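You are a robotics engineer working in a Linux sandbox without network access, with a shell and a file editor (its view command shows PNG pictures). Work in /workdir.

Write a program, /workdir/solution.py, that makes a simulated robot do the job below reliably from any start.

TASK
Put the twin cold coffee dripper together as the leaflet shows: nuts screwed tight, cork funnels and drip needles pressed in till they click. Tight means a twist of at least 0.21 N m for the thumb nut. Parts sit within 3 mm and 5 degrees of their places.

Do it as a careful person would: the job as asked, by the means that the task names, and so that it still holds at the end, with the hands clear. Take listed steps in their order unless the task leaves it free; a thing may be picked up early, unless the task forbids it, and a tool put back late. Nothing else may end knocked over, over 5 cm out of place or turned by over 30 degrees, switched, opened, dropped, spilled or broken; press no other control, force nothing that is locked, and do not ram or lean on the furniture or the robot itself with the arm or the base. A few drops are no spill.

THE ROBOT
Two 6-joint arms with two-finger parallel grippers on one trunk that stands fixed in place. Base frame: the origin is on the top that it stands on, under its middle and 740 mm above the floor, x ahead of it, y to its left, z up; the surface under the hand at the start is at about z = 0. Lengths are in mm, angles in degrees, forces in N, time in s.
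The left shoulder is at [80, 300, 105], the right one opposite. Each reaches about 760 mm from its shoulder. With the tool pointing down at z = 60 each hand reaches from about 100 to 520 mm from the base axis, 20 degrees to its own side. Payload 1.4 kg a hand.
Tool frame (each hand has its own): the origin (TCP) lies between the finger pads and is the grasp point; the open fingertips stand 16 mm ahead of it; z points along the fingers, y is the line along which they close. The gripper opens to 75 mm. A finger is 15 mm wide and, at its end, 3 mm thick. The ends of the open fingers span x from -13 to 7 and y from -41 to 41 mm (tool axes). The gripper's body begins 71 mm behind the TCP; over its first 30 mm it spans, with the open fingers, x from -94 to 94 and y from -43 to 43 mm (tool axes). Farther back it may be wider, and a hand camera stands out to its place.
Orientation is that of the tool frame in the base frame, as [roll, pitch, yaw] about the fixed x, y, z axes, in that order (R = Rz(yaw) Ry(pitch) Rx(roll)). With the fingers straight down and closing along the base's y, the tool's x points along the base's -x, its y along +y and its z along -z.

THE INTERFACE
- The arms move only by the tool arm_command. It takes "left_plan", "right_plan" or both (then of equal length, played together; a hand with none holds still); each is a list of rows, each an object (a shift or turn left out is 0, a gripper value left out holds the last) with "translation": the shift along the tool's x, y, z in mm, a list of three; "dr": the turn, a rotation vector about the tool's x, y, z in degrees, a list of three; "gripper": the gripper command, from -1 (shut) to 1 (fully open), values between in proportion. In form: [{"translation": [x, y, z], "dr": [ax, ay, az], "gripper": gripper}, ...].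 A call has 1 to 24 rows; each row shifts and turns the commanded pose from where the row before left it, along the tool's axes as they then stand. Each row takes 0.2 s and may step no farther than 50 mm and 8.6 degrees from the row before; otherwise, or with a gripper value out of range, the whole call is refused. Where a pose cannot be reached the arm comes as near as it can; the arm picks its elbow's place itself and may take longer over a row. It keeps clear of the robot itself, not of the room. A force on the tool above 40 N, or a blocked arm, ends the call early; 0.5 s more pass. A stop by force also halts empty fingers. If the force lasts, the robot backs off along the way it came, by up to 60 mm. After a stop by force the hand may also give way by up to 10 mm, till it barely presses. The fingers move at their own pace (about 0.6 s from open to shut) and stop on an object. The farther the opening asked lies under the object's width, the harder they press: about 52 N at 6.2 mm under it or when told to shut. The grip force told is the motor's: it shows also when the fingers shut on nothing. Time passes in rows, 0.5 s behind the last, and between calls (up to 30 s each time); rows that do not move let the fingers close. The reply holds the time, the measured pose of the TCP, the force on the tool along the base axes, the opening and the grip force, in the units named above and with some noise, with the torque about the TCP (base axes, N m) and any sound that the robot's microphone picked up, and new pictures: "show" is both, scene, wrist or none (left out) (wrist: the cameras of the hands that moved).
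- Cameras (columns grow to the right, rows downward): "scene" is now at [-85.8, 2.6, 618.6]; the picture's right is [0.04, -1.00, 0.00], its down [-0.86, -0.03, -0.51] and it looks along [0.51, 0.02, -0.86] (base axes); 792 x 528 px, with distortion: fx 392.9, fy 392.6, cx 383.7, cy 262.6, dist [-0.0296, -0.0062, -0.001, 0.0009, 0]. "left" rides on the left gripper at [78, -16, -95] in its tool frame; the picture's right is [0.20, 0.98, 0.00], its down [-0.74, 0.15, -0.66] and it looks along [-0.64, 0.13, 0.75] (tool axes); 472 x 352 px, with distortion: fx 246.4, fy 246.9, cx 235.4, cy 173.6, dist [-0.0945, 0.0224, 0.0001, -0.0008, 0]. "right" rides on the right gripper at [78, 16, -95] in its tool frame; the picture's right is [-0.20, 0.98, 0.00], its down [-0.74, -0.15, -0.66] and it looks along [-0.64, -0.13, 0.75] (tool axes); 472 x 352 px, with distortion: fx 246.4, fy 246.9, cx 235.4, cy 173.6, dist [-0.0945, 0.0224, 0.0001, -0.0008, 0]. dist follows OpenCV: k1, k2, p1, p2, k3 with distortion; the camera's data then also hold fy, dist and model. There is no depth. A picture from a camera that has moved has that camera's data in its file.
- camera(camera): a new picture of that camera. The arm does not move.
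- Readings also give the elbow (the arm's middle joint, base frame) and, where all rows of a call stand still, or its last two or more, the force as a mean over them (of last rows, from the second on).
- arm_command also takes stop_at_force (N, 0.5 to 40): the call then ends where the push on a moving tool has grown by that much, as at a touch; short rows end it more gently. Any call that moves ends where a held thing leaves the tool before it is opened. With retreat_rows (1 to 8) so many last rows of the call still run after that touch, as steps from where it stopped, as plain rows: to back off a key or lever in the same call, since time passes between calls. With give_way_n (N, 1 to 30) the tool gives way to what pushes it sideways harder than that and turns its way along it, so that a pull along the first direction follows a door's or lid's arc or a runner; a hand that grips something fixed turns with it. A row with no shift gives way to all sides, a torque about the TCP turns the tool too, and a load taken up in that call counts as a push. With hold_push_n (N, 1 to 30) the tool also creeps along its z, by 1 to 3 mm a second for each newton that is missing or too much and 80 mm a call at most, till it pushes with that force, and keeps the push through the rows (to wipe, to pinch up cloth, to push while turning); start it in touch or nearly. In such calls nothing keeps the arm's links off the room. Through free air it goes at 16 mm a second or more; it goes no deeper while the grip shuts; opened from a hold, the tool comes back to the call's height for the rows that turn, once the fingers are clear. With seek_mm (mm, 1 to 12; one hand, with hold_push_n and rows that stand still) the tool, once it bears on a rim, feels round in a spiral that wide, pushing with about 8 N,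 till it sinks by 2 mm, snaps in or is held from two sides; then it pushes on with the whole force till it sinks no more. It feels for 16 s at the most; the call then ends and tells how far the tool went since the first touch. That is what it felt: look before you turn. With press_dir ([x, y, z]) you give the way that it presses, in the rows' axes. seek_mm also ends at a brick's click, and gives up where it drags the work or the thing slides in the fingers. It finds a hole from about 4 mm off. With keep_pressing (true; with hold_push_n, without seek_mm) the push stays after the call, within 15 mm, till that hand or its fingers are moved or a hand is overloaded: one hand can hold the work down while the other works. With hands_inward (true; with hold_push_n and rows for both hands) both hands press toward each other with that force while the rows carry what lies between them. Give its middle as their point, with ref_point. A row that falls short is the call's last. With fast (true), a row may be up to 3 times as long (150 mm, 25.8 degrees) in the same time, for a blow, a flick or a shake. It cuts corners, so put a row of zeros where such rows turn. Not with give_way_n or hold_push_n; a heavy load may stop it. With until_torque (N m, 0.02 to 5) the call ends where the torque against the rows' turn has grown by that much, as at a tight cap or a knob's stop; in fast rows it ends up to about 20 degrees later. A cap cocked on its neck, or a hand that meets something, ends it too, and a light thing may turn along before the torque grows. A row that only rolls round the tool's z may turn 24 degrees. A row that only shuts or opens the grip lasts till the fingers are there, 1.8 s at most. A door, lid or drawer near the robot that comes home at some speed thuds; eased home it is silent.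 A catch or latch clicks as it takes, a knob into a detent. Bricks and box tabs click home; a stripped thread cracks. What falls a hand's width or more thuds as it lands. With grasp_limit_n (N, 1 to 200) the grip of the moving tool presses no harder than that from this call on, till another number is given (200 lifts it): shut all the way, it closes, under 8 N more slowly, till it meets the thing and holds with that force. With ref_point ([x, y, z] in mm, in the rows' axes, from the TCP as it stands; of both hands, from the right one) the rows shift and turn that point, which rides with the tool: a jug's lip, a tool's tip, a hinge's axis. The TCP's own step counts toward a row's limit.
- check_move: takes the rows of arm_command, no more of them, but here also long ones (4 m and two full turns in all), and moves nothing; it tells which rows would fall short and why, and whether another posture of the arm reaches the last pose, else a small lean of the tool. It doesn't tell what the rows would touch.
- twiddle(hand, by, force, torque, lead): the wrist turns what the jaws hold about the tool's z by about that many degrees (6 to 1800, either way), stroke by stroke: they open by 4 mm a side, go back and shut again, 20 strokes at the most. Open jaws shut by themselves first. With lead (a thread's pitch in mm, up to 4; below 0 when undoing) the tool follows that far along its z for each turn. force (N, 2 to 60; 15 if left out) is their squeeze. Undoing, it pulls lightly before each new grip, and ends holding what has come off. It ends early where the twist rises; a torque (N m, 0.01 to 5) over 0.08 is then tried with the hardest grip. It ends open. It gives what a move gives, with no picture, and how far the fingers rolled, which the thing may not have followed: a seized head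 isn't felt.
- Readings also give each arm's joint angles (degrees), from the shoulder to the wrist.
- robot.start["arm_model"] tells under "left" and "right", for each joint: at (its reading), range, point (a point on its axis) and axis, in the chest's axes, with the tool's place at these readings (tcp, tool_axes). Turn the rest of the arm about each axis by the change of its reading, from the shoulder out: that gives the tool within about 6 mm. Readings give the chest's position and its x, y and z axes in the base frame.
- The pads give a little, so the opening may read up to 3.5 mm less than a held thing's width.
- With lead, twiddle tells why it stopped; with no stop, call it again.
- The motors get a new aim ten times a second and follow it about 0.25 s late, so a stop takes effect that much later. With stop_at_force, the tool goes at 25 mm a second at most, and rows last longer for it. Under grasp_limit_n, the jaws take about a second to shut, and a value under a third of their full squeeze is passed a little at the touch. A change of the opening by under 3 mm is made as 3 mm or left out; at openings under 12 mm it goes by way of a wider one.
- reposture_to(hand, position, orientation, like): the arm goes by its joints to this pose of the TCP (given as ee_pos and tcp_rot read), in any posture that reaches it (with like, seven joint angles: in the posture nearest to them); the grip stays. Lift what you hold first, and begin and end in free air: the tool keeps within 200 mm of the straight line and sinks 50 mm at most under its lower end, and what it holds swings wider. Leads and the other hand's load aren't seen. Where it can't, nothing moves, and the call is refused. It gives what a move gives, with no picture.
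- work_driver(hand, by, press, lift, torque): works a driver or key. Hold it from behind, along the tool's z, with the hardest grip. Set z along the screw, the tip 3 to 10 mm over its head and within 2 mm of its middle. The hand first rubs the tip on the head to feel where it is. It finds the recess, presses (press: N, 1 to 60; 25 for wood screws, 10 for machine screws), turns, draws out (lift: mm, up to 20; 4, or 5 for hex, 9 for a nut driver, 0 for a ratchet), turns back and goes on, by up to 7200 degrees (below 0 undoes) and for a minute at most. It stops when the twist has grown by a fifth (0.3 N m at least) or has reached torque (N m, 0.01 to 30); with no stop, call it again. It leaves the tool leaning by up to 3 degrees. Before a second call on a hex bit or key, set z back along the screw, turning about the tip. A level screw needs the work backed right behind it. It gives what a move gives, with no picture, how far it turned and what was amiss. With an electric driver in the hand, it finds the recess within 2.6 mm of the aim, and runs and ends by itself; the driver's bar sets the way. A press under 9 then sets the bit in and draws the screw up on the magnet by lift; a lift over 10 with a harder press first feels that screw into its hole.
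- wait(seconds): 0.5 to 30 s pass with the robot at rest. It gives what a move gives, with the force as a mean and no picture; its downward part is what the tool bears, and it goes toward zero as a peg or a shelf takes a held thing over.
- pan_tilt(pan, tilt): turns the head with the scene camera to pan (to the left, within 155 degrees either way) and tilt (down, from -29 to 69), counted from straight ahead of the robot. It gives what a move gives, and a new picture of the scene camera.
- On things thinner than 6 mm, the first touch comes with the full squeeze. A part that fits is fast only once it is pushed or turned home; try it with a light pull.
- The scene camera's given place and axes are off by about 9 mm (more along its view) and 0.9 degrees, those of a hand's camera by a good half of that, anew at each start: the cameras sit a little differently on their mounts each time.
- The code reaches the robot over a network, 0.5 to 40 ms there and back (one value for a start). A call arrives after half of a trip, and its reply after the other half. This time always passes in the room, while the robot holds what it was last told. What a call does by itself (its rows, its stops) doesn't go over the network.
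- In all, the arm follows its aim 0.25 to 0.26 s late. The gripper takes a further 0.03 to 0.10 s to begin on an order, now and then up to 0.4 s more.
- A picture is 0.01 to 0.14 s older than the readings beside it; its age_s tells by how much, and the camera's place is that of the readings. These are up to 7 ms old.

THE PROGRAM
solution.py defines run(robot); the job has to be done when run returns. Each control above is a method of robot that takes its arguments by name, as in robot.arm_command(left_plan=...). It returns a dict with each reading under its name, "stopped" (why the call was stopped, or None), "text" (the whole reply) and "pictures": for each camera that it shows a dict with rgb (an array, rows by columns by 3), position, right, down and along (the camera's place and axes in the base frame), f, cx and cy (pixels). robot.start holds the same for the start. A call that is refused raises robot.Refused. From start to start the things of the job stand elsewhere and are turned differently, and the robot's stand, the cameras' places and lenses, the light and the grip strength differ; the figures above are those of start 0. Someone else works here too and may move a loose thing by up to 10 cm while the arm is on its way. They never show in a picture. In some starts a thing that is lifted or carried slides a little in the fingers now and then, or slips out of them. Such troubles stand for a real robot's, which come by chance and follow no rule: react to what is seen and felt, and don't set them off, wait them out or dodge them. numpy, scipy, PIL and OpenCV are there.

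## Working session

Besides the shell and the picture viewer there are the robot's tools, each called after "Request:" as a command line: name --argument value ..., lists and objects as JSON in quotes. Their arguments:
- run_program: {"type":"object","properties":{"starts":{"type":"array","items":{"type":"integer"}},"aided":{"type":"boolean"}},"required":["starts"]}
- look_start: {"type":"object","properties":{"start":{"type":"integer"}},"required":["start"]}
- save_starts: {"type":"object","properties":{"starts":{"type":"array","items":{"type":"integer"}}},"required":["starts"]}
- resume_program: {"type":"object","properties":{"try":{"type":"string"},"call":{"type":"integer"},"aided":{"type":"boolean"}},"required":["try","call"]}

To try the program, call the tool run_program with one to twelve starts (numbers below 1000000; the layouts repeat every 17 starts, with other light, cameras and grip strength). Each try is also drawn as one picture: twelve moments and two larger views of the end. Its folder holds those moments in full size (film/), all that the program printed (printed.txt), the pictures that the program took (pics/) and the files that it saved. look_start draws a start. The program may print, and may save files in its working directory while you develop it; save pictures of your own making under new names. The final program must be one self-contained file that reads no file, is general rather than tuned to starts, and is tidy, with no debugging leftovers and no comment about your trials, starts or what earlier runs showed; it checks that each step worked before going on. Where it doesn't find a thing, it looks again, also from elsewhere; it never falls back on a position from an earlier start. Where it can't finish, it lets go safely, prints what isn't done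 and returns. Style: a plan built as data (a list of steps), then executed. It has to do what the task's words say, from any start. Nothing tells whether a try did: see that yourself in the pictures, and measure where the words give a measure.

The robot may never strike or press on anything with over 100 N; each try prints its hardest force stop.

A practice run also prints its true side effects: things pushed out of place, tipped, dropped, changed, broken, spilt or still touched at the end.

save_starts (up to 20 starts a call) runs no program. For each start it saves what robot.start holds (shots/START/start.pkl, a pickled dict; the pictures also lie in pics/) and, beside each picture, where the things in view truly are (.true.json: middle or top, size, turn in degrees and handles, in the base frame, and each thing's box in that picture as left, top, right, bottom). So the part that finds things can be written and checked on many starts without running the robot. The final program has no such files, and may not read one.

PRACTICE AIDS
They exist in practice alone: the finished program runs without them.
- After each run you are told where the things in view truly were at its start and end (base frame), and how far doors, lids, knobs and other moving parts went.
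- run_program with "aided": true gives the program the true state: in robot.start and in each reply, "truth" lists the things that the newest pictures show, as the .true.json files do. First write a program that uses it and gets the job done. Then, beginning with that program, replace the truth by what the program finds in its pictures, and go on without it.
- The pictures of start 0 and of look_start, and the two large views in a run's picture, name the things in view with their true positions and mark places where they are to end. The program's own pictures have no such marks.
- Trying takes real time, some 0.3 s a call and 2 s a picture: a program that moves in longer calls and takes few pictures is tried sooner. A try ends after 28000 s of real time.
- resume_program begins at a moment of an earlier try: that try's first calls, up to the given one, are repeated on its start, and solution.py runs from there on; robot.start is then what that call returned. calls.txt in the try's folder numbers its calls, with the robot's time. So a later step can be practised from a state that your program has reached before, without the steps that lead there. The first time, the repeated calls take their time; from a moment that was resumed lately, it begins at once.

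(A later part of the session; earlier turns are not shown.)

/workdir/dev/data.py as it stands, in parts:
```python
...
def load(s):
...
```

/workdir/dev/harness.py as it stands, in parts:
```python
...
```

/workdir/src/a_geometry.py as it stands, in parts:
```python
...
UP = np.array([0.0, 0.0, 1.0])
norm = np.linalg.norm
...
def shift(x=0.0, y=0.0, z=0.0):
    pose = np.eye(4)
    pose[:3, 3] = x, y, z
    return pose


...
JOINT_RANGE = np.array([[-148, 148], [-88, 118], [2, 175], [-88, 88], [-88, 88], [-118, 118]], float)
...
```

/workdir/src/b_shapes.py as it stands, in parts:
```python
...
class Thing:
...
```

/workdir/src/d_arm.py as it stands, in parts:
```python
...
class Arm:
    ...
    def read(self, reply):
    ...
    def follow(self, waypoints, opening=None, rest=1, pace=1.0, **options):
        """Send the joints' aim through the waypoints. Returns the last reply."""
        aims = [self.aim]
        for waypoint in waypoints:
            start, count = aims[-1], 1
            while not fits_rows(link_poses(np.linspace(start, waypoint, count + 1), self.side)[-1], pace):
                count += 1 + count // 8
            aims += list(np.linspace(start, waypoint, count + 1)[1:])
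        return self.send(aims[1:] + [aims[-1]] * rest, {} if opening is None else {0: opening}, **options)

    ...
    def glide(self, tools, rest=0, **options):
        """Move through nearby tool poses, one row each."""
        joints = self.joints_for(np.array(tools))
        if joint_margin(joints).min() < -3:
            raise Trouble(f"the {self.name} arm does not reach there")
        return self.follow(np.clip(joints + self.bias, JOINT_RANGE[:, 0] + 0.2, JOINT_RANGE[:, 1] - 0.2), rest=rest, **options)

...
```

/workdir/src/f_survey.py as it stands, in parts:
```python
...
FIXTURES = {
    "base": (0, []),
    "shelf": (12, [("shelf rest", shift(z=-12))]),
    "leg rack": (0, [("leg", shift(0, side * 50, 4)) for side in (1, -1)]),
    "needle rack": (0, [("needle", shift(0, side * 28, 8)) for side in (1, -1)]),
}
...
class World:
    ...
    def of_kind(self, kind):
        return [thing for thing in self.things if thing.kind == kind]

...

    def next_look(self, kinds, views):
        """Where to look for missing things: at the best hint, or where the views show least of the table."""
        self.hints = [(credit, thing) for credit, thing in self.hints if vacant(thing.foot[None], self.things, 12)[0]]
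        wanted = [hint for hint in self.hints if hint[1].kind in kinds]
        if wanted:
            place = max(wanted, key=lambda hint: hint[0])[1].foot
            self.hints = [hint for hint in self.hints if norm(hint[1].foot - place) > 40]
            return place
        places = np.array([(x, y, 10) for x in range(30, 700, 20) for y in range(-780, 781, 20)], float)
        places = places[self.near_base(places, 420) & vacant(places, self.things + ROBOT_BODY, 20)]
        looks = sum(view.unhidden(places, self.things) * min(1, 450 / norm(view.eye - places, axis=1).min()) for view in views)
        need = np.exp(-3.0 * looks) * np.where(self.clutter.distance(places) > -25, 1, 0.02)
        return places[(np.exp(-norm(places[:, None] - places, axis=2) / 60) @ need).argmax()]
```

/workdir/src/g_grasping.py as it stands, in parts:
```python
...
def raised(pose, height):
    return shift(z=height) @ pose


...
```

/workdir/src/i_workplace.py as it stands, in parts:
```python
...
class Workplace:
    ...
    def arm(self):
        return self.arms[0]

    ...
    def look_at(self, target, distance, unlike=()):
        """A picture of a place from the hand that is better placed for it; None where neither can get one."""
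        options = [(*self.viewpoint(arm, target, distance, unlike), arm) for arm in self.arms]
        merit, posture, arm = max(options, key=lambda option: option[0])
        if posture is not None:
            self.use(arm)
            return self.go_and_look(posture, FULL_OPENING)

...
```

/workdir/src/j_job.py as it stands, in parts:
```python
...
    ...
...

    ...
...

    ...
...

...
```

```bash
            _, posture = self.viewpoint(arm, target, distance, tried)
            if posture is None:
                continue
            tried.append(posture)
            view = self.go_and_look(posture)
            locate_camera(view, things, target, [9, 9, 6, 1.5, 1.5, 1.5] if views else [26, 26, 14, 4, 4, 4])
            DEV("calibration", arm.name, overall_agreement(view, things))
            if overall_agreement(view, things) > 0.3:
                views.append(view)
                calibrate(arm, views)
            if len(views) == 3:
                return views
        raise Trouble(f"the {arm.name} hand's camera does not make out the base")

    def search(self, kinds, views=()):
        """Look around with the hands' cameras for the missing things of some kinds."""
        views = list(views)
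        for _ in range(16):
            missing = [kind for kind in self.world.missing() if kind in kinds]
            if not missing:
                return
            place = self.world.next_look(missing, views)
            DEV("search", missing, place)
            view = self.look_at(place * [1, 1, 0] + 15 * UP, 230, [view.reading for view in views[-2:] if view.carrier in self.arms])
            if view:
                self.world.find_missing(view)
                DEV("view", "search", view, self.world.things, self.world.things)
                views.append(view)
E
cat > src/j_job.py <<'E'


# ---------------------------------------------------------------------------
# Handling the parts
# ---------------------------------------------------------------------------
HOVER = 10.0  # height over a rim from which the hand looks before it goes in
PRELOAD = 12.0  # N with which a press begins
THREAD_TURNS, THREAD_PITCH = 6.0, 1.0
TIGHT_TWIST = 0.30  # N m; safely over what is asked, and under that at which the fingers slip
LEAST_TWIST = 0.24


def spiral(count, spacing):
    """Level offsets that cover ever more ground around the middle."""
    return [spacing * np.sqrt(k) * np.array([np.cos(2.4 * k), np.sin(2.4 * k), 0]) for k in range(count)]


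class Job(Workplace):
    """The steps of the plan."""

    def __init__(self, robot):
        super().__init__(robot)
        self.way_out = []  # postures that lead back up from where the hand has gone down
        self.turned = {}  # degrees by which each nut has been screwed down

    # -- places ---------------------------------------------------------------

    def seat_pose(self, step):
        return self.world.base.pose @ shift(0, step.place, SEATS[step.kind].height)

    def guides(self, step):
        fitted, kinds = self.world.fitted, SEATS[step.kind].guides
        return [fitted[key] for kind in kinds for key in fitted if key[0] == kind and abs(key[1] - step.place) < (70 if key[1] * step.place else 120)]

    def seat_berth(self, step):
        seat, world = SEATS[step.kind], self.world
        assembly = [world.base, *world.fitted.values()]
        obstacles = [thing for thing in world.things if thing.kind != step.kind or thing in assembly]
        return Berth(step.kind, raised(self.seat_pose(step), seat.stop), seat.rims[0] + HOVER - seat.stop, obstacles, world.clutter,
                     self.guides(step), assembly, seat.force)

    def sources(self, kind):
        world = self.world
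        return [Berth(kind, thing.pose, HOLDS[kind].lift, world.things, world.clutter, [thing])
                for thing in world.of_kind(kind) if thing not in world.fitted.values()]

    def free_spots(self, kind):
        """Berths on the bare table, the roomiest first."""
        world = self.world
        obstacles = [thing for thing in world.things if thing is not self.arm.load]
        places = np.array([(x, y, 0) for x in range(140, 500, 20) for y in range(-600, 601, 20)], float)
        room = np.min([thing.distance(places + 10 * UP) for thing in obstacles + ROBOT_BODY + [world.clutter]], 0)
        room[~world.near_base(places, 380)] = 0
        while room.max() > 50:
            place = places[room.argmax()]
            room[norm(places - place, axis=1) < 50] = 0
            yield Berth(kind, shift(*place) @ turn(Z, yaw_of(world.base.pose)), HOLDS[kind].lift, obstacles, world.clutter, mates=[])

    # -- going down to a berth and back up --------------------------------------

    def descend(self, way):
        """From the top of a way up to where it becomes straight, and a picture from there."""
        self.way_out = way
        return self.arm.view(self.arm.follow(way[:-SLANT_STEPS - 2:-1], rest=2, show="wrist"))

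    def leave(self):
        """Back up to the height for travelling, and a picture from there."""
        arm, way = self.arm, self.way_out
        self.way_out = []
        nearest = norm(arm.tool(way)[:, :3, 3] - arm.tool()[:3, 3], axis=1).argmin()
        return arm.view(arm.follow(way[min(nearest + 1, len(way) - 1):], rest=2, show="wrist"))

    def steer(self, poses, **options):
        """Move the load through nearby poses."""
        return self.arm.glide(self.holding(np.array(poses)), **options)

    def holding(self, poses):
        arm = self.arm
        return arm.eased(poses @ inv(arm.grip), HOLDS[arm.load.kind].cant, arm.grip[:3, 3])

    def height_over(self, goal):
        return self.arm.load.foot[2] - goal[2, 3]

    # -- taking -----------------------------------------------------------------

    def fetch(self, target):
        """Take up a part in such a way that it can be brought to the target."""
        for attempt in range(8):
            if not self.sources(target.kind):
                self.search([target.kind])
            sources = self.sources(target.kind)
            if not sources:
                raise Trouble(f"no {target.kind} is to be found")
            carry = best_carry(sources, target, self.arms)
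            if carry is None or carry.merit < 10:
                carry = self.stage(sources, target, carry)
            if carry and self.take(carry, look_around=attempt < 3):
                return
            self.search(LOOSE_KINDS if attempt < 3 else [target.kind])
        raise Trouble(f"the {target.kind} is not where it seemed to be")

    def stage(self, sources, target, direct):
        """Move an awkwardly placed part to a free spot, unless the direct way, which is then returned, is no worse."""
        for spot in self.free_spots(target.kind) if target.kind in LOOSE_KINDS else ():
            onward = best_carry([replace(spot, mates=None)], target, self.arms)
            carry = onward and onward.merit > 35 and best_carry(sources, spot, self.arms, STAGING_LEANS)
            if carry and not (direct and direct.merit > carry.merit - 15):
                DEV("stage", spot.pose[:3, 3], carry.merit)
                if self.take(carry, look_around=True):
                    self.set_down(spot)
                return None
            if carry:
                break
        if direct is None:
            raise Trouble(f"neither hand can get at the {target.kind}")
        return direct

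    def take(self, carry, look_around):
        """Take up a part; tells whether things were as expected, and it did."""
        self.use(carry.arm)
        arm, world, thing = self.arm, self.world, carry.source.close[0]
        hold = HOLDS[thing.kind]
        DEV("take", thing.kind, thing.foot, arm.name, carry.merit, 180 - tilt_of(carry.grasp), heading_of(thing.pose @ carry.grasp))
        view = self.go_and_look(carry.source.way_up(arm, carry.grasp)[-1], hold.opening)
        near = [other for other in world.things if other.kind in LOOSE_KINDS and other not in world.fitted.values()
                and other is not thing and look_around and norm(other.foot - thing.foot) < 200]
        as_known = world.review(view, [thing] + near)
        DEV("view", "approach", view, [thing] + near, world.things)
        if as_known:
            view = self.descend(replace(carry.source, pose=thing.pose).way_up(arm, carry.grasp))
            as_known = world.review(view, [thing])
            DEV("view", "look", view, [thing], world.things)
            DEV("truth", arm, thing)
            if not as_known:
                self.leave()
        if not as_known:
            world.find_missing(view)
            return False
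        self.way_out = replace(carry.source, pose=thing.pose).way_up(arm, carry.grasp)
        tool = thing.pose @ carry.grasp
        arm.glide(arm.eased(np.array([raised(tool, height) for height in np.linspace(hold.lift, 1, 4)[1:]]), hold.cant, hold.pads))
        arm.settle(tool)
        arm.follow([arm.aim], opening=0, rest=4)
        if abs(arm.opening - hold.width) > 4:
            arm.shunned.append(arm.joints)
            raise Trouble(f"the fingers did not close on the {thing.kind}")
        slip = difference(inv(arm.tool()) @ thing.pose, inv(carry.grasp), hold.pads)
        arm.load, arm.grip = thing, nudge(slip * [1, 0, 1, 0, 1, 0], hold.pads) @ inv(carry.grasp)
        DEV("gripped", arm.opening, slip)
        self.check_load(self.leave())
        return True

    def check_load(self, view):
        """Make sure that the part is still between the fingers, and see whether it has slid."""
        arm, thing = self.arm, self.arm.load
        hold, view = HOLDS[thing.kind], view.suited_to(thing.kind)
        if abs(arm.opening - hold.width) > 5:
            raise Trouble(f"the {thing.kind} has left the fingers")
        frame, others = arm.tool() @ shift(*hold.pads), [other for other in self.world.things if other is not thing]
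        steady, slid = copy(thing), copy(thing)
        a = align(view, [steady], others, frame, [0.7, 0.5, 0.7, 0.5, 1, 0.5], (2, 1.5, 1.5))
        b = align(view, [slid], others, frame, [3, 0.5, 3, 0.5, 5, 0.5], search=True)
        DEV("inhand", a[0], view.bears_out(steady, others), b[0], view.bears_out(slid, others))
        DEV("truth", arm, thing)
        if view.bears_out(slid, others) > 1.15 * view.bears_out(steady, others) + 0.03:
            DEV("SLID", slid.foot - thing.foot)
            thing.pose, arm.grip = slid.pose, inv(arm.tool()) @ slid.pose
        DEV("view", "inhand", view, [thing], others)

    # -- putting ----------------------------------------------------------------

    def bring(self, berth):
        """Carry the load to just above a berth. Returns its turn there, and a picture."""
        arm = self.arm
        merit, grasp = berth.best(arm, inv(arm.grip))
        DEV("bring", merit, heading_of(berth.pose @ grasp))
        if merit < NO_MERIT:
            raise Trouble(f"the {berth.kind} cannot be brought there as it is held")
        spin = grasp @ arm.grip
        self.check_load(self.go_and_look(berth.way_up(arm, grasp)[-1]))
        view = self.descend(berth.way_up(arm, spin @ inv(arm.grip)))
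        self.check_load(view)
        return spin, view

    def set_down(self, spot):
        spin, _ = self.bring(spot)
        goal = spot.pose @ spin
        self.lower(goal, spot.lift, 0)
        self.let_go(standing(*self.arm.load.foot[:2], 0, yaw_of(goal)))
        self.leave()

    def let_go(self, pose):
        arm = self.arm
        thing, arm.load = arm.load, None
        thing.pose = pose
        arm.follow([arm.joints], rest=0)
        arm.follow([arm.aim], opening=HOLDS[thing.kind].opening, rest=3)

    def locate_seat(self, view, step):
        """Where a seat is, in terms of the arm that took a picture of it."""
        world, seat, guides = self.world, self.seat_pose(step), self.guides(step)
        anchors = [thing for thing in world.things if thing.kind in ("base", "leg rack", "needle rack")] + list(world.fitted.values())
        stages = [(anchors, [2.5, 2.5, 2, 0.5, 0.5, 0.5]), (guides, [3, 3, 0.5, 0, 0, 0]),
                  ([guide for guide in guides if guide.kind == guides[-1].kind], [1, 1, 0, 0, 0, 0])]
        poses = {thing: thing.pose for thing in anchors}
        for things, spread in stages:
            if things:
                found = align(view.suited_to(things[-1].kind if things is not anchors else "base"), things, world.things, shift(*seat[:3, 3]), spread, search=True)
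                DEV("locate", found[0], found[1], overall_agreement(view, things))
        lead = guides[-1] if guides else world.base
        seat = lead.pose @ inv(poses[lead]) @ seat
        DEV("view", "seat", view, anchors, world.things)
        for thing, pose in poses.items():
            thing.pose = pose
        return seat

    def poise(self, pose, tolerance=0.9):
        """Bring the load to rest at a pose, always coming from above so that the joints' friction acts alike."""
        arm = self.arm
        for _ in range(5):
            self.steer([raised(pose, height) for height in (5.5, 5.5, 2.5, 0)])
            error = arm.load.foot - pose[:3, 3]
            good = norm(error[:2]) < tolerance and abs(error[2]) < 2.5
            DEV("poise", error)
            arm.learn_bias(self.holding(pose), 0.3 if good else 0.7)
            if good:
                return

    def peck(self, goal, rim):
        """Try to pass a rim by going straight down; tells whether the load went in."""
        self.poise(raised(goal, rim + 3.5))
        self.steer([raised(goal, rim + height) for height in (1, -2, -5)])
        return self.height_over(goal) < rim - 3

    def tip_in(self, goal, rim, angle):
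        """Try to pass a rim with one corner first, drawing that against the wall; tells whether the load went in."""
        block = self.arm.load.shape.solids[0]
        corner = np.array([np.sign(inv(self.arm.grip)[0, 2]) * -block.half_x, block.half_y, 0])
        ahead = np.sign(corner)

        def pose(height, tipped, drawn):
            return goal @ nudge(np.r_[drawn * ahead + (rim + height) * UP, tipped * angle * np.cross(UP, ahead)], corner)

        self.poise(pose(5.5, 1, -2.5), 1.3)
        self.steer([pose(0, 1, -2.5), pose(-5, 1, -2.5), pose(-6, 1, 1), pose(-6, 1, 4), pose(-6, 1, 7),
                    pose(-7, 0.5, 6), pose(-8, 0, 4), pose(-9, 0, 0)])
        return self.height_over(goal) < rim - 3.5

    def lower(self, goal, start, end):
        """Lower the load between two heights over a pose; tells whether it went that far."""
        if start > end:
            self.steer([raised(goal, height) for height in np.linspace(start, end - 2, int((start - end) / 5) + 2)[1:]])
        DEV("lower", difference(self.arm.load.pose, goal, self.arm.load.foot), end)
        return self.height_over(goal) < end + 3

    def pass_rim(self, goal, rim, end, tip):
        """Feel the load past a rim and on down to a height; returns the pose that it was steered to, or None."""
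        if rim - end < 4:
            self.poise(raised(goal, rim + 3.5))
            return goal if self.lower(goal, rim + 3.5, end) else None
        for offset in spiral(6, 1.1):
            aim = shift(*offset) @ goal
            entered = self.tip_in(aim, rim, tip) if tip else self.peck(aim, rim)
            DEV("peck", offset, difference(self.arm.load.pose, goal, self.arm.load.foot), rim)
            if entered and self.lower(aim, rim - 5 - tip, end):
                return aim
            if entered:
                self.steer([raised(aim, height) for height in np.arange(self.height_over(goal), rim + 5, 8)])
        return None

    def press(self):
        """Press the load straight down, ever harder, till it clicks."""
        arm = self.arm
        start, pads = arm.joints, HOLDS[arm.load.kind].pads
        give = arm.give(start, pads)
        arm.clicked = False
        arm.follow([start + PRELOAD * give], rest=0)
        way, spin = (give @ arm.jacobian(start, pads)).reshape(2, 3) @ link_poses(arm.aim, arm.side)[-1][:3, :3]
        for force in (19, 19, 19, 22, 22, 26, 26, 30):
            if arm.clicked:
                break
            arm.command([{"dr": (0.7 * spin).tolist()}] * 3, hold_push_n=force, press_dir=(way / norm(way)).tolist())
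            DEV("press", force, arm.load.foot, tilt_of(arm.load.pose))
        arm.resync(arm.joints_for(blend(arm.tool(start), arm.tool(), 0.5)))
        if not arm.clicked:
            raise Trouble(f"the {arm.load.kind} did not click")

    def fit(self, step):
        """Put a part in its place."""
        seat = SEATS[step.kind]
        if not self.arm.load:
            self.fetch(self.seat_berth(step))
        arm, thing = self.arm, self.arm.load
        spin, view = self.bring(self.seat_berth(step))
        for rim, end in zip(seat.rims, [rim + HOVER for rim in seat.rims[1:]] + [seat.stop]):
            goal = self.locate_seat(view, step) @ spin
            DEV("goal", goal[:3, 3], difference(goal, self.seat_pose(step) @ spin, goal[:3, 3]))
            if end > rim - 5 and end > seat.stop:
                self.lower(goal, rim + HOVER, end + 2)
            elif self.pass_rim(goal, rim, end, seat.tip) is None:
                raise Trouble(f"the {step.kind} does not go in")
            if end > seat.stop:
                view = arm.view()
                self.check_load(view)
        if seat.force:
            self.press()
        self.let_go(self.seat_pose(step) @ spin)
        self.world.fitted[step.kind, step.place] = thing
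        self.verify(self.leave(), step, seat.stop if step.kind == "nut" else 0)

    def verify(self, view, step, height=0.0):
        """Make sure by a picture that a part sits in its place."""
        world = self.world
        thing = world.fitted.pop((step.kind, step.place))
        seat = raised(self.locate_seat(view, step), height)
        trial = Thing(thing.kind, seat @ inv(self.seat_pose(step)) @ thing.pose)
        others = [other for other in world.things if other is not thing]
        view = view.suited_to(thing.kind)
        found = align(view, [trial], others, seat, [1.5, 1.5, 3, 2, 2, 0], search=True)
        DEV("VERIFY", str(step), found[0], found[1], view.bears_out(trial, others))
        DEV("view", "verify", view, [trial], others)
        DEV("truth", self.arm, thing)
        world.fitted[step.kind, step.place] = thing

    # -- screwing ---------------------------------------------------------------

    def best_stroke(self, berth):
        """The arm and the grasp for the longest clockwise stroke about a nut, and its length."""
        turns, options = np.arange(350, -1, -10.0), []
        for rank, arm in enumerate(self.arms):
            for lean in HOLDS["nut"].leans[:4]:
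                grasps = turn(Z, turns) @ HOLDS["nut"].grasp(lean)
                merits = berth.merits(arm, grasps)
                for steps in range(4, 15):
                    worst = np.min([np.roll(merits, -k) for k in range(steps + 1)], 0)
                    options.append((4 * steps + worst.max() - 6 * rank - 0.3 * abs(lean - 22), arm, grasps[worst.argmax()], 10.0 * steps))
        merit, arm, grasp, stroke = max(options, key=lambda option: option[0])
        if merit < NO_MERIT:
            raise Trouble("neither hand can turn the nut")
        DEV("stroke", arm.name, merit, 180 - tilt_of(grasp), heading_of(grasp), stroke)
        return arm, grasp, stroke

    def tighten(self, step):
        """Screw a nut down stroke by stroke, till the wrist feels that it is tight."""
        world, hold = self.world, HOLDS["nut"]
        nut = world.fitted[step.kind, step.place]
        berth = Berth("nut", raised(self.seat_pose(step), 3), 18, world.things, world.clutter, [nut] + self.guides(step))
        arm, grasp, stroke = self.best_stroke(berth)
        self.use(arm)
        way = berth.way_up(arm, grasp)
        self.go(way[-1], hold.opening)
        nut.pose = raised(self.seat_pose(step), self.nut_height(nut))
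        seat = self.locate_seat(self.descend(way), step)
        arm.glide([raised(seat, self.nut_height(nut) + height) @ grasp for height in (10, 5, 1)])
        arm.settle(raised(seat, self.nut_height(nut)) @ grasp)

        def swing(start, end, pace, opening, pause):
            """Set the fingers, wait so many rows for them, and turn the hand about the nut."""
            angles = np.linspace(start, end, int(np.ceil(abs(end - start) / pace)) + 1)[1:]
            aims = arm.joints_for(raised(seat, self.nut_height(nut) - 0.5) @ turn(Z, -angles) @ grasp) + arm.bias
            arm.send([arm.aim] * pause + [*aims, aims[-1]], {0: opening}, fast=True)

        frictions, twist, angle = [0.08], 0.0, 0.0
        while twist < TIGHT_TWIST:
            if self.turned.get(nut, 0) > 360 * (THREAD_TURNS + 3):
                raise Trouble("the nut does not get tight")
            if angle > stroke - 8:
                swing(angle, 0, 23, hold.opening - 6, 2)
                angle = 0.0
            early = self.turned.get(nut, 0) < 360 * (THREAD_TURNS - 1.5)
            by = min(stroke - angle, 12 if twist > 0.06 else stroke if early else 46)
            swing(angle, angle + by, 17, 0, 0 if angle else 3)
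            angle, self.turned[nut] = angle + by, self.turned.get(nut, 0) + by
            if abs(arm.opening - hold.width) > 4:
                raise Trouble("the fingers lost the nut")
            before, twist = twist, abs(arm.aim[5] - arm.joints[5]) * JOINT_STIFFNESS[5] / 1000 - np.median(frictions)
            DEV("twist", self.turned[nut], twist, arm.aim - arm.joints, arm.reply[f"{arm.name}_moment"])
            if early:
                frictions.append(twist + np.median(frictions))
            if LEAST_TWIST < twist < before + 0.01:
                break
        nut.pose = self.seat_pose(step)
        self.way_out = replace(berth, pose=seat).way_up(arm, turn(Z, -angle) @ grasp)
        arm.follow([arm.aim], opening=hold.opening, rest=3)
        self.verify(self.leave(), step)

    def nut_height(self, nut):
        return THREAD_PITCH * max(0.0, THREAD_TURNS - self.turned.get(nut, 0) / 360)

    # -- when things go wrong -----------------------------------------------------

    def recover(self):
        """Relax the arm and bring it up into free air, with whatever it still holds."""
        arm = self.arm
        arm.resync()
        if arm.load and abs(arm.opening - HOLDS[arm.load.kind].width) > 5:
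            self.world.lose(arm.load)
            arm.load = None
        if not arm.load:
            arm.follow([arm.aim], opening=min(FULL_OPENING, max(arm.opening + 16, 34)), rest=3)
        if len(self.way_out):
            self.leave()

    def attempt(self, step, tries=5):
        for remaining in reversed(range(tries)):
            try:
                DEV("step", self, step)
                return getattr(self, step.action)(step)
            except Trouble as trouble:
                DEV("TROUBLE", str(step), trouble)
                self.recover()
                if not remaining:
                    raise

    def withdraw(self):
        """Put down what is still in the hand, and get the hands clear."""
        if self.arm.load:
            arm = self.arm
            spot = next((spot for spot in self.free_spots(arm.load.kind) if spot.best(arm, inv(arm.grip))[0] > NO_MERIT), None)
            if spot:
                self.set_down(spot)
        self.park()
E
cat > src/z_main.py <<'E'


def run(robot):
    job, plan = Job(robot), build_plan()
    try:
        job.survey()
        while plan:
            job.attempt(plan[0])
            plan.pop(0)
    except Trouble as trouble:
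        print(f"Stopped, because {trouble}. Not done: {', '.join(map(str, plan))}.")
    if job.world.clutter:
        job.withdraw()
E
cat > dev/harness.py <<'E'
import pickle,time,sys,os,traceback
np.set_printoptions(precision=2,suppress=True,linewidth=250)
NAMES={'coffee flask':'flask','cork funnel':'cork','dripper leg':'leg','dripper shelf':'shelf','thumb nut':'nut','grounds cup':'cup','mesh filter':'filter','water tank':'tank','drip needle':'needle','tank lid':'lid'}
class Log:
    def __init__(s,r,n=0): s.r=r; s.start=r.start; s.Refused=r.Refused; s.f=open('log.txt','w'); s.n=n; s.k=0; s.t0=time.time(); s.truth=[]; s.clock=0
    def __getattr__(s,n):
        def f(**k):
            t=time.time()
            try: o=getattr(s.r,n)(**k)
            except s.r.Refused as e: s.say('  REFUSED',n,e);raise
            s.n+=1;s.clock=o.get('clock',s.clock)
            if o.get('pictures'): s.truth=o.get('truth',[])
            h='left' if 'left_plan' in k or k.get('hand')=='left' or k.get('camera')=='left' else 'right'
            extra={a:b for a,b in o.items() if not a.startswith(('left_','right_','chest','head','text','truth','pictures','clock','left joints','right joints')) and b is not None}
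            s.say(f"  #{s.n} {n} {h} t={o.get('clock')} real={time.time()-t:.1f} rows={len(k.get(h+'_plan',[]))} F={o.get(h+'_contact_force')} w={o.get(h+'_grip_width')} {extra or ''}")
            return o
        return f
    def say(s,*a): print(*[round(x,2) if isinstance(x,float) else x for x in a],file=s.f,flush=True)
def draw(view,things,others=None,S=2,col=(0,255,0),img=None):
    if img is None: img=cv2.resize(view.rgb,None,fx=S,fy=S,interpolation=cv2.INTER_CUBIC)
    for t in things:
        P,_=view.visible_edges(t,things if others is None else others,5)
        for u in view.project(P): cv2.circle(img,tuple(np.round(((u+.5)*S-.5)*8).astype(int)),7,col,-1,cv2.LINE_AA,3)
    return img
class Pk(pickle.Pickler):
    def persistent_id(s,o):
        if o is LOG: return ('log',)
        if isinstance(o,type) and globals().get(o.__name__) is o and o.__module__==Thing.__module__: return ('cls',o.__name__)
        if isinstance(o,Shape):
            for k,v in SHAPES.items():
                if v is o: return ('shape',k)
        if isinstance(o,View): return ('none',)
class Upk(pickle.Unpickler):
    def persistent_load(s,p): return LOG if p[0]=='log' else globals()[p[1]] if p[0]=='cls' else SHAPES[p[1]] if p[0]=='shape' else None
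def DEV(tag,*a):
    if tag=='view':
        name,view,things,others=a;LOG.k+=1;f=f'v{LOG.k:03d}_{name}.jpg';cv2.imwrite(f,np.ascontiguousarray(draw(view,things,others)[...,::-1]),[1,88]);LOG.say('   pic',f)
    elif tag=='truth':
        arm,th=a;c=[t for t in LOG.truth if NAMES.get(t['name'])==th.kind];mid=apply(th.pose,[0,0,th.shape.height/2])
        if c:
            t=min(c,key=lambda t:norm(np.array(t['centre'])-mid));LOG.say('   truth',th.kind,t['centre'],t['foot_top_z'],'tilt',t['tilt'],'yaw',t['yaw'],'| believed-true',mid[:2]-t['centre'][:2],round(th.foot[2]-t['foot_top_z'][0],1),'tilt',round(tilt_of(th.pose),1))
    elif tag=='world':
        for t in a[0].world.things: LOG.say('   thing',t.kind,t.foot,round(yaw_of(t.pose),1))
        for x in a[0].arms: LOG.say('   errors',x.name,x.errors)
    elif tag=='step':
        job,step=a;f=f'state_{LOG.n}.pkl';c=job.world.clutter;c.field=c.field.astype(np.float16);Pk(open(f,'wb')).dump((job,step));c.field=c.field.astype(float)
        LOG.say('STEP',str(step),f,'sim',LOG.clock,'real',round(time.time()-LOG.t0))
    else: LOG.say(tag,*a)
_run=run
def run(robot):
    global LOG
    conf=eval(open('/workdir/dev/conf.txt').read());LOG=Log(robot)
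    try:
        if conf.get('resume'):
            LOG.n=int(conf['resume'].split('_')[-1][:-4]);job,step=Upk(open('/workdir/runs/'+conf['resume'],'rb')).load();job.world.clutter.field=job.world.clutter.field.astype(float)
            plan=build_plan();plan=plan[plan.index(step):][:conf.get('steps',99)]
            for st in plan: job.attempt(st)
            job.withdraw()
        else:
            if conf.get('steps'):
                full=build_plan();globals()['build_plan']=lambda:full[:conf['steps']]
            _run(LOG)
    except Exception: LOG.say('CRASH',traceback.format_exc());print('CRASH',traceback.format_exc()[-300:])
    LOG.say('END sim',LOG.clock,'real',round(time.time()-LOG.t0),'cpu',round(time.process_time()))
E
cat > dev/build.py <<'E'
import glob,sys
out=''.join(open(f).read() for f in sorted(glob.glob('/workdir/src/[a-z]_*.py')))
if 'final' in sys.argv: out=''.join(l for l in out.splitlines(True) if 'DEV(' not in l)
else: out+='\n\n'+open('/workdir/dev/harness.py').read()
open('/workdir/solution.py','w').write(out);compile(out,'solution.py','exec');print(len(out.split('\n')),'lines')
E
echo "{}" > dev/conf.txt; python3 dev/build.py; python3 -m pyflakes solution.py 2>&1 | head; grep -n "refit(" src/*.py
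```

```text
2065 lines
python3.13: No module named pyflakes
src/e_finding.py:66:def refit(view, tint, thing, others, spread=4.0):
src/e_finding.py:96:    return sorted([(refit(view, tint, thing, others) or 0.0, thing) for thing in things], key=lambda item: -item[0])
src/f_survey.py:208:            credit = refit(view.suited_to(thing.kind), likeness(colours, thing.kind), trial, others, spread=5)
```

```bash
cd /workdir; python3 - <<'E'
p='src/f_survey.py';s=open(p).read()
s=s.replace('''(12, [("shelf rest", shift(z=-12))]),''','''(12, []),''')
s=s.replace('''    def next_look(self, kinds, views):
        """Where to look for missing things: at the best hint, or where the views show least of the table."""''','''    def next_look(self, kinds, views, tried):
        """Where to look for missing things: at the best hint, or where the views show least of the table."""''')
s=s.replace('''        need = np.exp(-3.0 * looks)''','''        looks = looks + sum(norm(places - place, axis=1) < 70 for place in tried)
        need = np.exp(-3.0 * looks)''')
open(p,'w').write(s)
p='src/i_workplace.py';s=open(p).read()
s=s.replace('''        views = list(views)
''','''        views, tried = list(views), []
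''')
s=s.replace('''            place = self.world.next_look(missing, views)
            DEV("search", missing, place)
            view = self.look_at(place * [1, 1, 0] + 15 * UP, 230,''','''            tried.append(self.world.next_look(missing, views, tried) * [1, 1, 0] + 15 * UP)
            DEV("search", missing, tried[-1])
            view = self.look_at(tried[-1], 230,''')
open(p,'w').write(s)
p='src/d_arm.py';s=open(p).read()
s=s.replace('''        for waypoint in waypoints:
''','''        for waypoint in np.clip(waypoints, JOINT_RANGE[:, 0] + 0.2, JOINT_RANGE[:, 1] - 0.2):
''')
s=s.replace('''        return self.follow(np.clip(joints + self.bias, JOINT_RANGE[:, 0] + 0.2, JOINT_RANGE[:, 1] - 0.2), rest=rest, **options)''','''        return self.follow(joints + self.bias, rest=rest, **options)''')
open(p,'w').write(s)
p='src/h_plan.py';s=open(p).read()
s=s.replace('(21, 7)','(24, 7)')
open(p,'w').write(s)
p='src/j_job.py';s=open(p).read()
s=s.replace('''and abs(key[1] - step.place) < (70 if key[1] * step.place else 120)]''','''and key[1] * step.place >= 0]''')
s=s.replace('''way[min(nearest + 1, len(way) - 1):], rest=2''','''way[min(nearest + 1, len(way) - 1):] + arm.bias, rest=2''')
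s=s.replace('''            if end > rim - 5 and end > seat.stop:
                self.lower(goal, rim + HOVER, end + 2)
            elif self.pass_rim(goal, rim, end, seat.tip) is None:''','''            if not self.pass_rim(goal, rim, end, seat.tip):''')
s=s.replace('''returns the pose that it was steered to, or None."""''','''tells whether it went in."""''')
s=s.replace('''            return goal if self.lower(goal, rim + 3.5, end) else None''','''            return self.lower(goal, rim + 3.5, end)''')
s=s.replace('''            if entered and self.lower(aim, rim - 5 - tip, end):
                return aim
            if entered:
                self.steer([raised(aim, height) for height in np.arange(self.height_over(goal), rim + 5, 8)])
        return None''','''            if entered:
                aim = shift(*(self.arm.load.foot - aim[:3, 3]) * [0.5, 0.5, 0]) @ aim
                if self.lower(aim, rim - 5 - tip, end):
                    return True
                self.steer([raised(aim, height) for height in np.arange(self.height_over(goal), rim + 5, 8)])
        return False''')
s=s.replace('''        DEV("gripped", arm.opening, slip)
''','''        DEV("gripped", arm.opening, slip)
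        if thing.kind == "shelf" and not world.of_kind("shelf rest"):
            world.things.append(Thing("shelf rest", thing.pose * [1, 1, 1, 1] @ shift(z=-FIXTURES["shelf"][0])))
'''.replace(' * [1, 1, 1, 1]',''))
open(p,'w').write(s)
E
python3 dev/build.py
```

```text
2067 lines
```

Request:
run_program --starts '[1]' --aided true

```text
start 1: the program ran to its end; ended at 546 s after 269 calls; force stops 0; side effects: none; picture: runs/036_start1/film.png
truly, at the start (base frame, mm): dripper shelf middle [245.0, 70.0, 17.0], turned -90.0 degrees; dripper leg middle [490.0, 120.0, 76.0], turned -90.0 degrees; coffee flask middle [147.0, 184.0, 36.0], turned -118.0 degrees; grounds cup middle [475.0, 242.0, 34.0], turned -118.0 degrees; mesh filter middle [391.0, 309.0, 30.0], turned 91.0 degrees; water tank middle [492.0, 355.0, 48.0], turned 171.0 degrees; dripper leg middle [490.0, 20.0, 76.0], turned -90.0 degrees; coffee flask middle [131.0, -148.0, 36.0], turned -85.0 degrees; grounds cup middle [316.0, -143.0, 34.0], turned -120.0 degrees; mesh filter middle [425.0, -168.0, 30.0], turned -16.0 degrees; water tank middle [473.0, -77.0, 48.0], turned -8.0 degrees; tank lid middle [291.0, -237.0, 8.0], turned -163.0 degrees; cork funnel middle [284.0, 276.0, 8.0], turned 101.0 degrees; thumb nut middle [199.0, 304.0, 8.0], turned 66.0 degrees; drip needle middle [230.0, -117.0, 52.0], turned 90.0 degrees; cork funnel middle [619.0, -220.0, 8.0], turned -66.0 degrees
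truly, at the end (base frame, mm): dripper shelf middle [245.0, 70.0, 17.0], turned -90.0 degrees; dripper leg middle [370.0, 185.0, 80.0], turned -90.0 degrees; coffee flask middle [370.0, 19.0, 55.0], turned -148.0 degrees; grounds cup middle [475.0, 242.0, 34.0], turned -118.0 degrees; mesh filter middle [391.0, 309.0, 30.0], turned 91.0 degrees; water tank middle [492.0, 355.0, 48.0], turned 171.0 degrees; tank lid middle [249.0, 461.0, 8.0], turned 173.0 degrees; dripper leg middle [303.0, 364.0, 72.0], turned -90.0 degrees; coffee flask middle [369.0, 119.0, 55.0], turned -106.0 degrees; grounds cup middle [316.0, -143.0, 34.0], turned -120.0 degrees; mesh filter middle [425.0, -168.0, 30.0], turned -16.0 degrees; water tank middle [473.0, -77.0, 48.0], turned -8.0 degrees; tank lid middle [291.0, -237.0, 8.0], turned -163.0 degrees; cork funnel middle [369.0, 119.0, 92.0], turned 72.0 degrees; thumb nut middle [199.0, 304.0, 8.0], turned 66.0 degrees; drip needle middle [230.0, -117.0, 52.0], turned 90.0 degrees
Stopped, because the leg does not go in. Not done: fit the right leg, fit the shelf, fit the left nut, tighten the left nut, fit the right nut, tighten the right nut, fit the left cup, fit the right cup, fit the left filter, fit the right filter, fit the left tank, fit the right tank, fit the left needle, fit the right needle, fit the left lid, fit the right lid.
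```

```bash
cd /workdir; grep -v "^  #" runs/036_start1/log.txt | grep -v "   pic" | cut -c1-190 | sed -n '1,175p'
```

```text
fixture base [(np.float64(0.7798325441220137), array([362.51,  66.91,   0.  ])), (np.float64(0.25219957517967256), array([334.4 ,  66.76,   0.  ])), (np.float64(0.2183339923468092), array([3
fixture shelf [(np.float64(0.76250269056805), array([238.09,  65.89,  12.  ])), (np.float64(0.3409783051954695), array([238.32,   1.07,  12.  ])), (np.float64(0.2714052302151603), array([235
fixture leg rack [(np.float64(0.6288851501086332), array([484.45,  66.44,   0.  ])), (np.float64(0.32349339877154704), array([482.09,  82.1 ,   0.  ])), (np.float64(0.22621591278727748), arr
fixture needle rack [(np.float64(0.6616896582380412), array([ 224.94, -149.5 ,   -0.  ])), (np.float64(0.18682055503380818), array([ 224.72, -123.54,    0.  ])), (np.float64(0.14306648837454
found tank [485.71 349.99   0.  ] 0.75
found tank [467.81 -80.99   0.  ] 0.65
found cork [ 613.81 -224.92    0.  ] 0.79
found cork [278.67 271.35   0.  ] 0.75
found filter [ 420.45 -173.05    0.  ] 0.78
found filter [386.   303.92   0.  ] 0.75
found lid [243.14 456.22   0.  ] 0.84
found lid [ 286.77 -242.56    0.  ] 0.82
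found flask [ 126.64 -154.03    0.  ] 0.48
found flask [140.84 178.31   0.  ] 0.46
found cup [ 312.09 -147.98    0.  ] 0.67
found cup [469.96 238.09   0.  ] 0.57
found nut [188.49 248.62   0.  ] 0.85
found nut [193.45 299.29   0.  ] 0.85
route 1 [135.  20.  55.  75.   0.   0.]
route 3 [ 25.65  25.08  60.12  83.13 -34.77  97.11]
calibration right 0.8
route 1 [  64.54   25.82   59.87   78.15   19.81 -106.72]
calibration right 0.84
route 1 [ 48.18  28.27  60.18  73.7   -7.43 -42.14]
calibration right 0.8
route 3 [-135.   20.   55.   75.    0.    0.]
route 4 [ -8.63   0.92  90.6   76.68  33.42 -88.99]
calibration left 0.85
route 1 [-47.52  11.74  79.21  83.85 -14.6  113.14]
calibration left 0.84
route 1 [-54.88  15.74  86.41  76.56 -22.94  51.94]
calibration left 0.82
   thing base [366.08  66.08  -0.  ] 0.0
   thing shelf [240.88  66.02  12.  ] 0.0
   thing leg rack [487.16  66.43  -0.  ] 0.1
   thing leg [485.71 116.4    4.  ] -0.1
   thing leg [486.49  16.51   4.  ] 1.0
   thing needle rack [ 225.88 -149.36    0.  ] 0.1
   thing needle [ 225.74 -121.4     8.  ] 0.0
   thing needle [ 225.41 -176.96    8.  ] 0.0
   thing tank [488.08 350.73  -0.  ] 0.0
   thing tank [469.17 -80.46  -0.  ] 0.0
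   thing cork [ 615.46 -224.31    0.  ] 0.0
   thing cork [280.05 272.17  -0.  ] -0.0
   thing filter [ 420.87 -172.17    0.  ] 0.0
   thing filter [387.45 305.39   0.  ] 0.0
   thing lid [244.59 457.82  -0.  ] 0.0
   thing lid [ 287.22 -241.65    0.  ] -0.0
   thing flask [ 126.46 -152.81   -0.  ] -0.0
   thing flask [141.69 179.82   0.  ] 0.0
   thing cup [ 311.82 -146.66    0.  ] 0.0
   thing cup [471.15 238.65  -0.  ] 0.0
   thing nut [189.2  249.85   0.  ] -0.0
   thing nut [194.89 300.45  -0.  ] -0.0
   errors left [ -0.29  -0.08   0.01  -3.78  -1.2    0.64 -17.67  -3.27   1.23  -0.01  -0.62  -0.18  -0.    -0.    -0.05  -0.07  -0.15   0.02  -1.11]
   errors right [-0.23  0.08  0.05  4.46 -0.3  -1.04 14.65 -5.89  0.29 -0.46 -0.4  -0.15  0.   -0.   -0.09  0.01 -0.67  0.64  1.79]
STEP fit the left flask state_22.pkl sim 78.7 real 92
take flask [ 126.46 -152.81   -0.  ] left 58.84 15.0 -80.0
route 1 [-78.11  19.63  71.62  66.74   2.63   0.3 ]
review flask [ 126.46 -152.81   -0.  ] [ 1.6  -1.96 -0.  ] 0.27
review cup [ 311.82 -146.66    0.  ] [-1.91  1.73 -0.  ] 0.54
review flask [ 128.06 -154.77   -0.  ] [ 25.81 -21.34   0.  ] 0.02
lost flask [ 128.06 -154.77   -0.  ]
   truth flask [123.0, -55.0, 36.0] [0.0, 72.0] tilt 0 yaw -86.0 | believed-true [  5.06 -99.77] -0.0 tilt 0.0
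search ['flask'] [ 128.06 -154.77   15.  ]
route 1 [-66.01  20.43  75.14  73.4   19.4  -95.7 ]
search ['flask'] [148.47 233.46  15.  ]
route 4 [135.  20.  55.  75.   0.   0.]
route 4 [ 62.45  49.17  33.31  81.87 -34.3  105.47]
found flask [117.22 -57.24   0.  ] 0.41
take flask [117.22 -57.24   0.  ] right 57.01 22.0 80.0
route 1 [ 79.71 -22.41 111.01  63.68  -0.4    0.61]
review flask [117.22 -57.24   0.  ] [3.26 5.08 0.  ] 0.34
review flask [120.48 -52.17   0.  ] [-2.99 -1.34  0.  ] 0.42
   truth flask [123.0, -55.0, 36.0] [0.0, 72.0] tilt 0 yaw -86.0 | believed-true [-5.51  1.49] 0.0 tilt 0.0
gripped 53.0 [-0.65  0.33 -1.24  0.06  0.1  -0.18]
inhand [-0.54 -0.1  -0.19 -0.1   0.13  0.04] 0.48 [ 0.43  0.12 -2.5  -0.03 -1.18  0.01] 0.61
   truth flask [115.0, -85.0, 137.0] [101.0, 174.0] tilt 1 yaw -86.0 | believed-true [-3.57  0.91] 0.6 tilt 1.2
SLID [-0.17 -0.06  2.17]
bring 29.31 60.02
route 1 [54.78 23.98 65.72 53.45 -2.03 -3.98]
inhand [ 0.27  0.03 -0.43  0.43  0.1  -0.16] 0.36 [-8.45 -1.88  7.96  0.36  1.41 -0.18] 0.42
   truth flask [344.0, 80.0, 147.0] [106.0, 188.0] tilt 9 yaw -106.0 | believed-true [-2.09 -1.94] 5.7 tilt 9.4
inhand [ 0.46 -0.16 -0.67  0.21 -0.12 -0.08] 0.43 [ 0.73 -0.54 -1.04  0.45 -0.18 -0.18] 0.54
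   truth flask [372.0, 116.0, 70.0] [34.0, 106.0] tilt 1 yaw -106.0 | believed-true [-4.42  0.16] -0.9 tilt 0.2
SLID [ 0.45 -1.27  0.7 ]
locate [-0.97  1.59  0.16  0.1  -0.13 -0.05] [0.11 0.17 0.19 0.12 0.09 0.1 ] 0.81
goal [365.09 117.66  19.16] [-0.97  1.59  0.16  0.1  -0.13 -0.05]
poise [ 1.58 -1.85 -3.59]
poise [ 1.06 -1.41  0.78]
poise [-0.62 -1.42 -4.2 ]
poise [-0.75 -0.73 -3.06]
poise [-0.06 -0.77 -3.95]
peck [0. 0. 0.] [ 0.16  1.23  0.75  0.45 -0.33  0.07] 5
lower [ 0.08  0.61  0.75  0.45 -0.33  0.07] 0.0
locate [ 1.12  0.01  0.59 -0.04 -0.75 -0.56] [0.15 0.28 0.25 0.19 0.17 0.12] 0.86
VERIFY fit the left flask [ 0.15  0.61 -1.62 -0.69  2.58  0.  ] [0.74 0.89 0.68 0.55 0.44 0.  ] 0.36
   truth flask [369.0, 119.0, 55.0] [19.0, 91.0] tilt 0 yaw -106.0 | believed-true [-2.94 -2.92] 0.0 tilt 0.0
STEP fit the right flask state_48.pkl sim 148.3 real 180
take flask [141.69 179.82   0.  ] right 58.82 15.0 80.0
route 1 [82.38 27.21 58.71 62.9   0.68  3.08]
review flask [141.69 179.82   0.  ] [-1.1   5.99 -0.  ] 0.33
review cork [280.05 272.17  -0.  ] [0.37 4.74 0.  ] 0.73
review nut [194.89 300.45  -0.  ] [-0.2   5.39 -0.  ] 0.76
review flask [140.59 185.81   0.  ] [-0.62 -2.85  0.  ] 0.35
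   truth flask [147.0, 184.0, 36.0] [0.0, 72.0] tilt 0 yaw -118.0 | believed-true [-7.03 -1.04] 0.0 tilt 0.0
gripped 53.3 [-0.9   0.21  1.08 -0.32 -0.19  0.05]
inhand [-0.16  0.15 -0.04 -0.25  0.14  0.06] 0.36 [-3.82  0.3   3.82 -0.35  3.5   0.1 ] 0.42
   truth flask [140.0, 147.0, 141.0] [100.0, 182.0] tilt 9 yaw -118.0 | believed-true [-5.64  1.13] 5.6 tilt 9.2
bring 29.42 50.02
route 2 [47.49 29.61 53.81 76.08 -1.03 -1.6 ]
inhand [-0.41 -0.04  0.21 -0.08  0.16  0.02] 0.34 [-0.8  -0.94 -2.06  0.09  1.41 -0.01] 0.52
   truth flask [355.0, 2.0, 144.0] [108.0, 180.0] tilt 0 yaw -148.0 | believed-true [-1.68 -1.73] -2.8 tilt 0.1
SLID [-0.01 -1.63  2.19]
inhand [ 0.33 -0.08 -0.48 -0.53 -0.2   0.16] 0.54 [ 0.43 -0.09 -0.61 -0.59 -0.27  0.17] 0.54
   truth flask [369.0, 17.0, 74.0] [37.0, 111.0] tilt 2 yaw -147.0 | believed-true [-2.08 -2.15] -0.1 tilt 0.2
locate [ 0.1  -0.02 -1.01  0.28 -0.45 -0.16] [0.09 0.07 0.15 0.08 0.12 0.05] 0.81
goal [366.19  16.05  17.99] [ 0.11 -0.02 -1.01  0.28 -0.45 -0.16]
poise [ 0.62 -0.85 -0.01]
poise [ 0.94  0.06 -0.56]
poise [ 0.67 -1.3  -1.08]
poise [-0.39  0.17 -3.93]
poise [-0.63 -0.73 -2.98]
peck [0. 0. 0.] [ 0.52  0.4   1.66  0.08 -0.04 -0.22] 5
lower [ 0.26  0.2   1.66  0.08 -0.04 -0.22] 0.0
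locate [ 0.48  0.15 -0.07  0.2  -0.62 -0.17] [0.15 0.13 0.29 0.13 0.14 0.07] 0.81
VERIFY fit the right flask [ 0.19  0.07 -1.73 -1.36  2.87 -0.  ] [0.72 0.62 0.68 0.45 0.45 0.  ] 0.49
   truth flask [370.0, 19.0, 55.0] [19.0, 91.0] tilt 0 yaw -148.0 | believed-true [-3.91 -2.92] -0.0 tilt 0.0
STEP fit the left cork state_66.pkl sim 179.0 real 221
route 3 [-135.   20.   55.   75.    0.    0.]
take cork [280.42 276.91  -0.  ] left 54.14 10.0 -0.0
route 3 [ -4.29  -9.84 113.67  70.17   0.42  -5.33]
review cork [280.42 276.91  -0.  ] [ 0.62 -4.02  0.  ] 0.86
review filter [387.45 305.39   0.  ] [ 2.38  0.24 -0.  ] 0.81
review lid [244.59 457.82  -0.  ] [0.87 1.13 0.  ] 0.71
review cup [471.15 238.65  -0.  ] [ 1.61 -0.3  -0.  ] 0.43
review cork [281.04 272.89  -0.  ] [-0.08  0.57  0.  ] 0.72
   truth cork [284.0, 276.0, 8.0] [0.0, 16.0] tilt 0 yaw 101.0 | believed-true [-3.03 -2.54] -0.0 tilt 0.0
gripped 53.8 [-0.27  1.03 -1.11  0.04  0.05  0.03]
inhand [-0.69  0.15  0.32 -0.16 -0.21  0.03] 0.8 [-1.15  0.23  0.95 -0.18 -0.64  0.03] 0.82
   truth cork [270.0, 277.0, 105.0] [97.0, 114.0] tilt 1 yaw 101.0 | believed-true [-3.84 -3.5 ] 0.5 tilt 0.9
bring 29.42 -29.98
route 1 [-28.47  21.5   73.76  78.34   1.68   0.34]
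inhand [-0.42  0.08 -0.08 -0.04 -0.22  0.01] 0.7 [-0.56  0.09  0.12 -0.03 -0.38  0.  ] 0.72
   truth cork [363.0, 124.0, 134.0] [125.0, 142.0] tilt 0 yaw 71.0 | believed-true [-4.09 -4.06] -0.0 tilt 0.1
inhand [-0.43  0.04 -0.07 -0.01 -0.23  0.  ] 0.75 [-0.66  0.08  0.24  0.   -0.47 -0.  ] 0.75
   truth cork [369.0, 120.0, 113.0] [105.0, 122.0] tilt 1 yaw 71.0 | believed-true [-4.01 -3.55] -0.4 tilt 0.6
locate [-0.53 -0.32 -0.1  -0.01 -0.5   0.33] [0.12 0.09 0.14 0.06 0.09 0.05] 0.75
locate [ 0.19 -0.12 -0.18 -0.   -0.   -0.  ] [0.27 0.14 0.42 0.   0.   0.  ] 0.74
locate [ 0.01 -0.   -0.   -0.   -0.   -0.  ] [0.21 0.12 0.   0.   0.   0.  ] 0.75
goal [365.73 115.63  83.22] [-0.32 -0.44 -0.28 -0.01 -0.5   0.33]
poise [-0.24 -0.01  3.3 ]
poise [ 0.18 -0.63  1.02]
lower [ 0.25 -0.44  4.15 -0.28 -0.02  0.07] 6
press 19 [365.12 116.56  83.09] 0.6
press 19 [365.2  116.57  82.85] 0.51
press 19 [364.91 116.02  82.02] 0.22
locate [ 0.12 -0.22 -0.33  0.09 -0.24  0.3 ] [0.16 0.14 0.2  0.09 0.12 0.05] 0.69
locate [ 4.97 -0.64  0.   -0.   -0.    0.  ] [1.05 0.33 0.5  0.   0.   0.  ] 0.32
locate [ 0.45 -0.04  0.   -0.   -0.    0.  ] [0.71 0.29 0.   0.   0.   0.  ] 0.32
VERIFY fit the left cork [-5.22  0.49  0.03 -0.38 -0.47  0.  ] [0.37 0.2  0.43 0.59 0.5  0.  ] 0.88
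   truth cork [369.0, 119.0, 92.0] [84.0, 100.0] tilt 0 yaw 72.0 | believed-true [-2.94 -2.92] -0.5 tilt 0.0
STEP fit the right cork state_88.pkl sim 222.8 real 287
route 3 [135.  20.  55.  75.   0.   0.]
take cork [ 615.46 -224.31    0.  ] right 42.1 39.0 0.0
route 3 [11.55 19.01 87.54 29.38  6.92 10.1 ]
review cork [ 615.46 -224.31    0.  ] [-0.82 -1.63  0.  ] 0.67
review cork [ 614.64 -225.95    0.  ] [-2.12 -2.45 -0.  ] 0.26
   truth cork [369.0, 119.0, 92.0] [84.0, 100.0] tilt 0 yaw 72.0 | believed-true [ 245.64 -344.95] -84.0 tilt 0.0
gripped 54.4 [ 0.35 -0.6  -0.92  0.03  0.12  0.11]
inhand [ 0.36 -0.03  0.69 -0.02  1.12  0.01] 0.33 [-1.78 -0.31  4.04  0.22 -0.55 -0.19] 0.66
   truth cork [369.0, 119.0, 92.0] [84.0, 100.0] tilt 0 yaw 72.0 | believed-true [ 183.26 -348.11] 11.2 tilt 0.6
SLID [ 4.02 -0.35 -2.06]
bring 29.37 50.02
route 2 [ 46.78   2.68 101.68  31.24  -2.66  -1.22]
```

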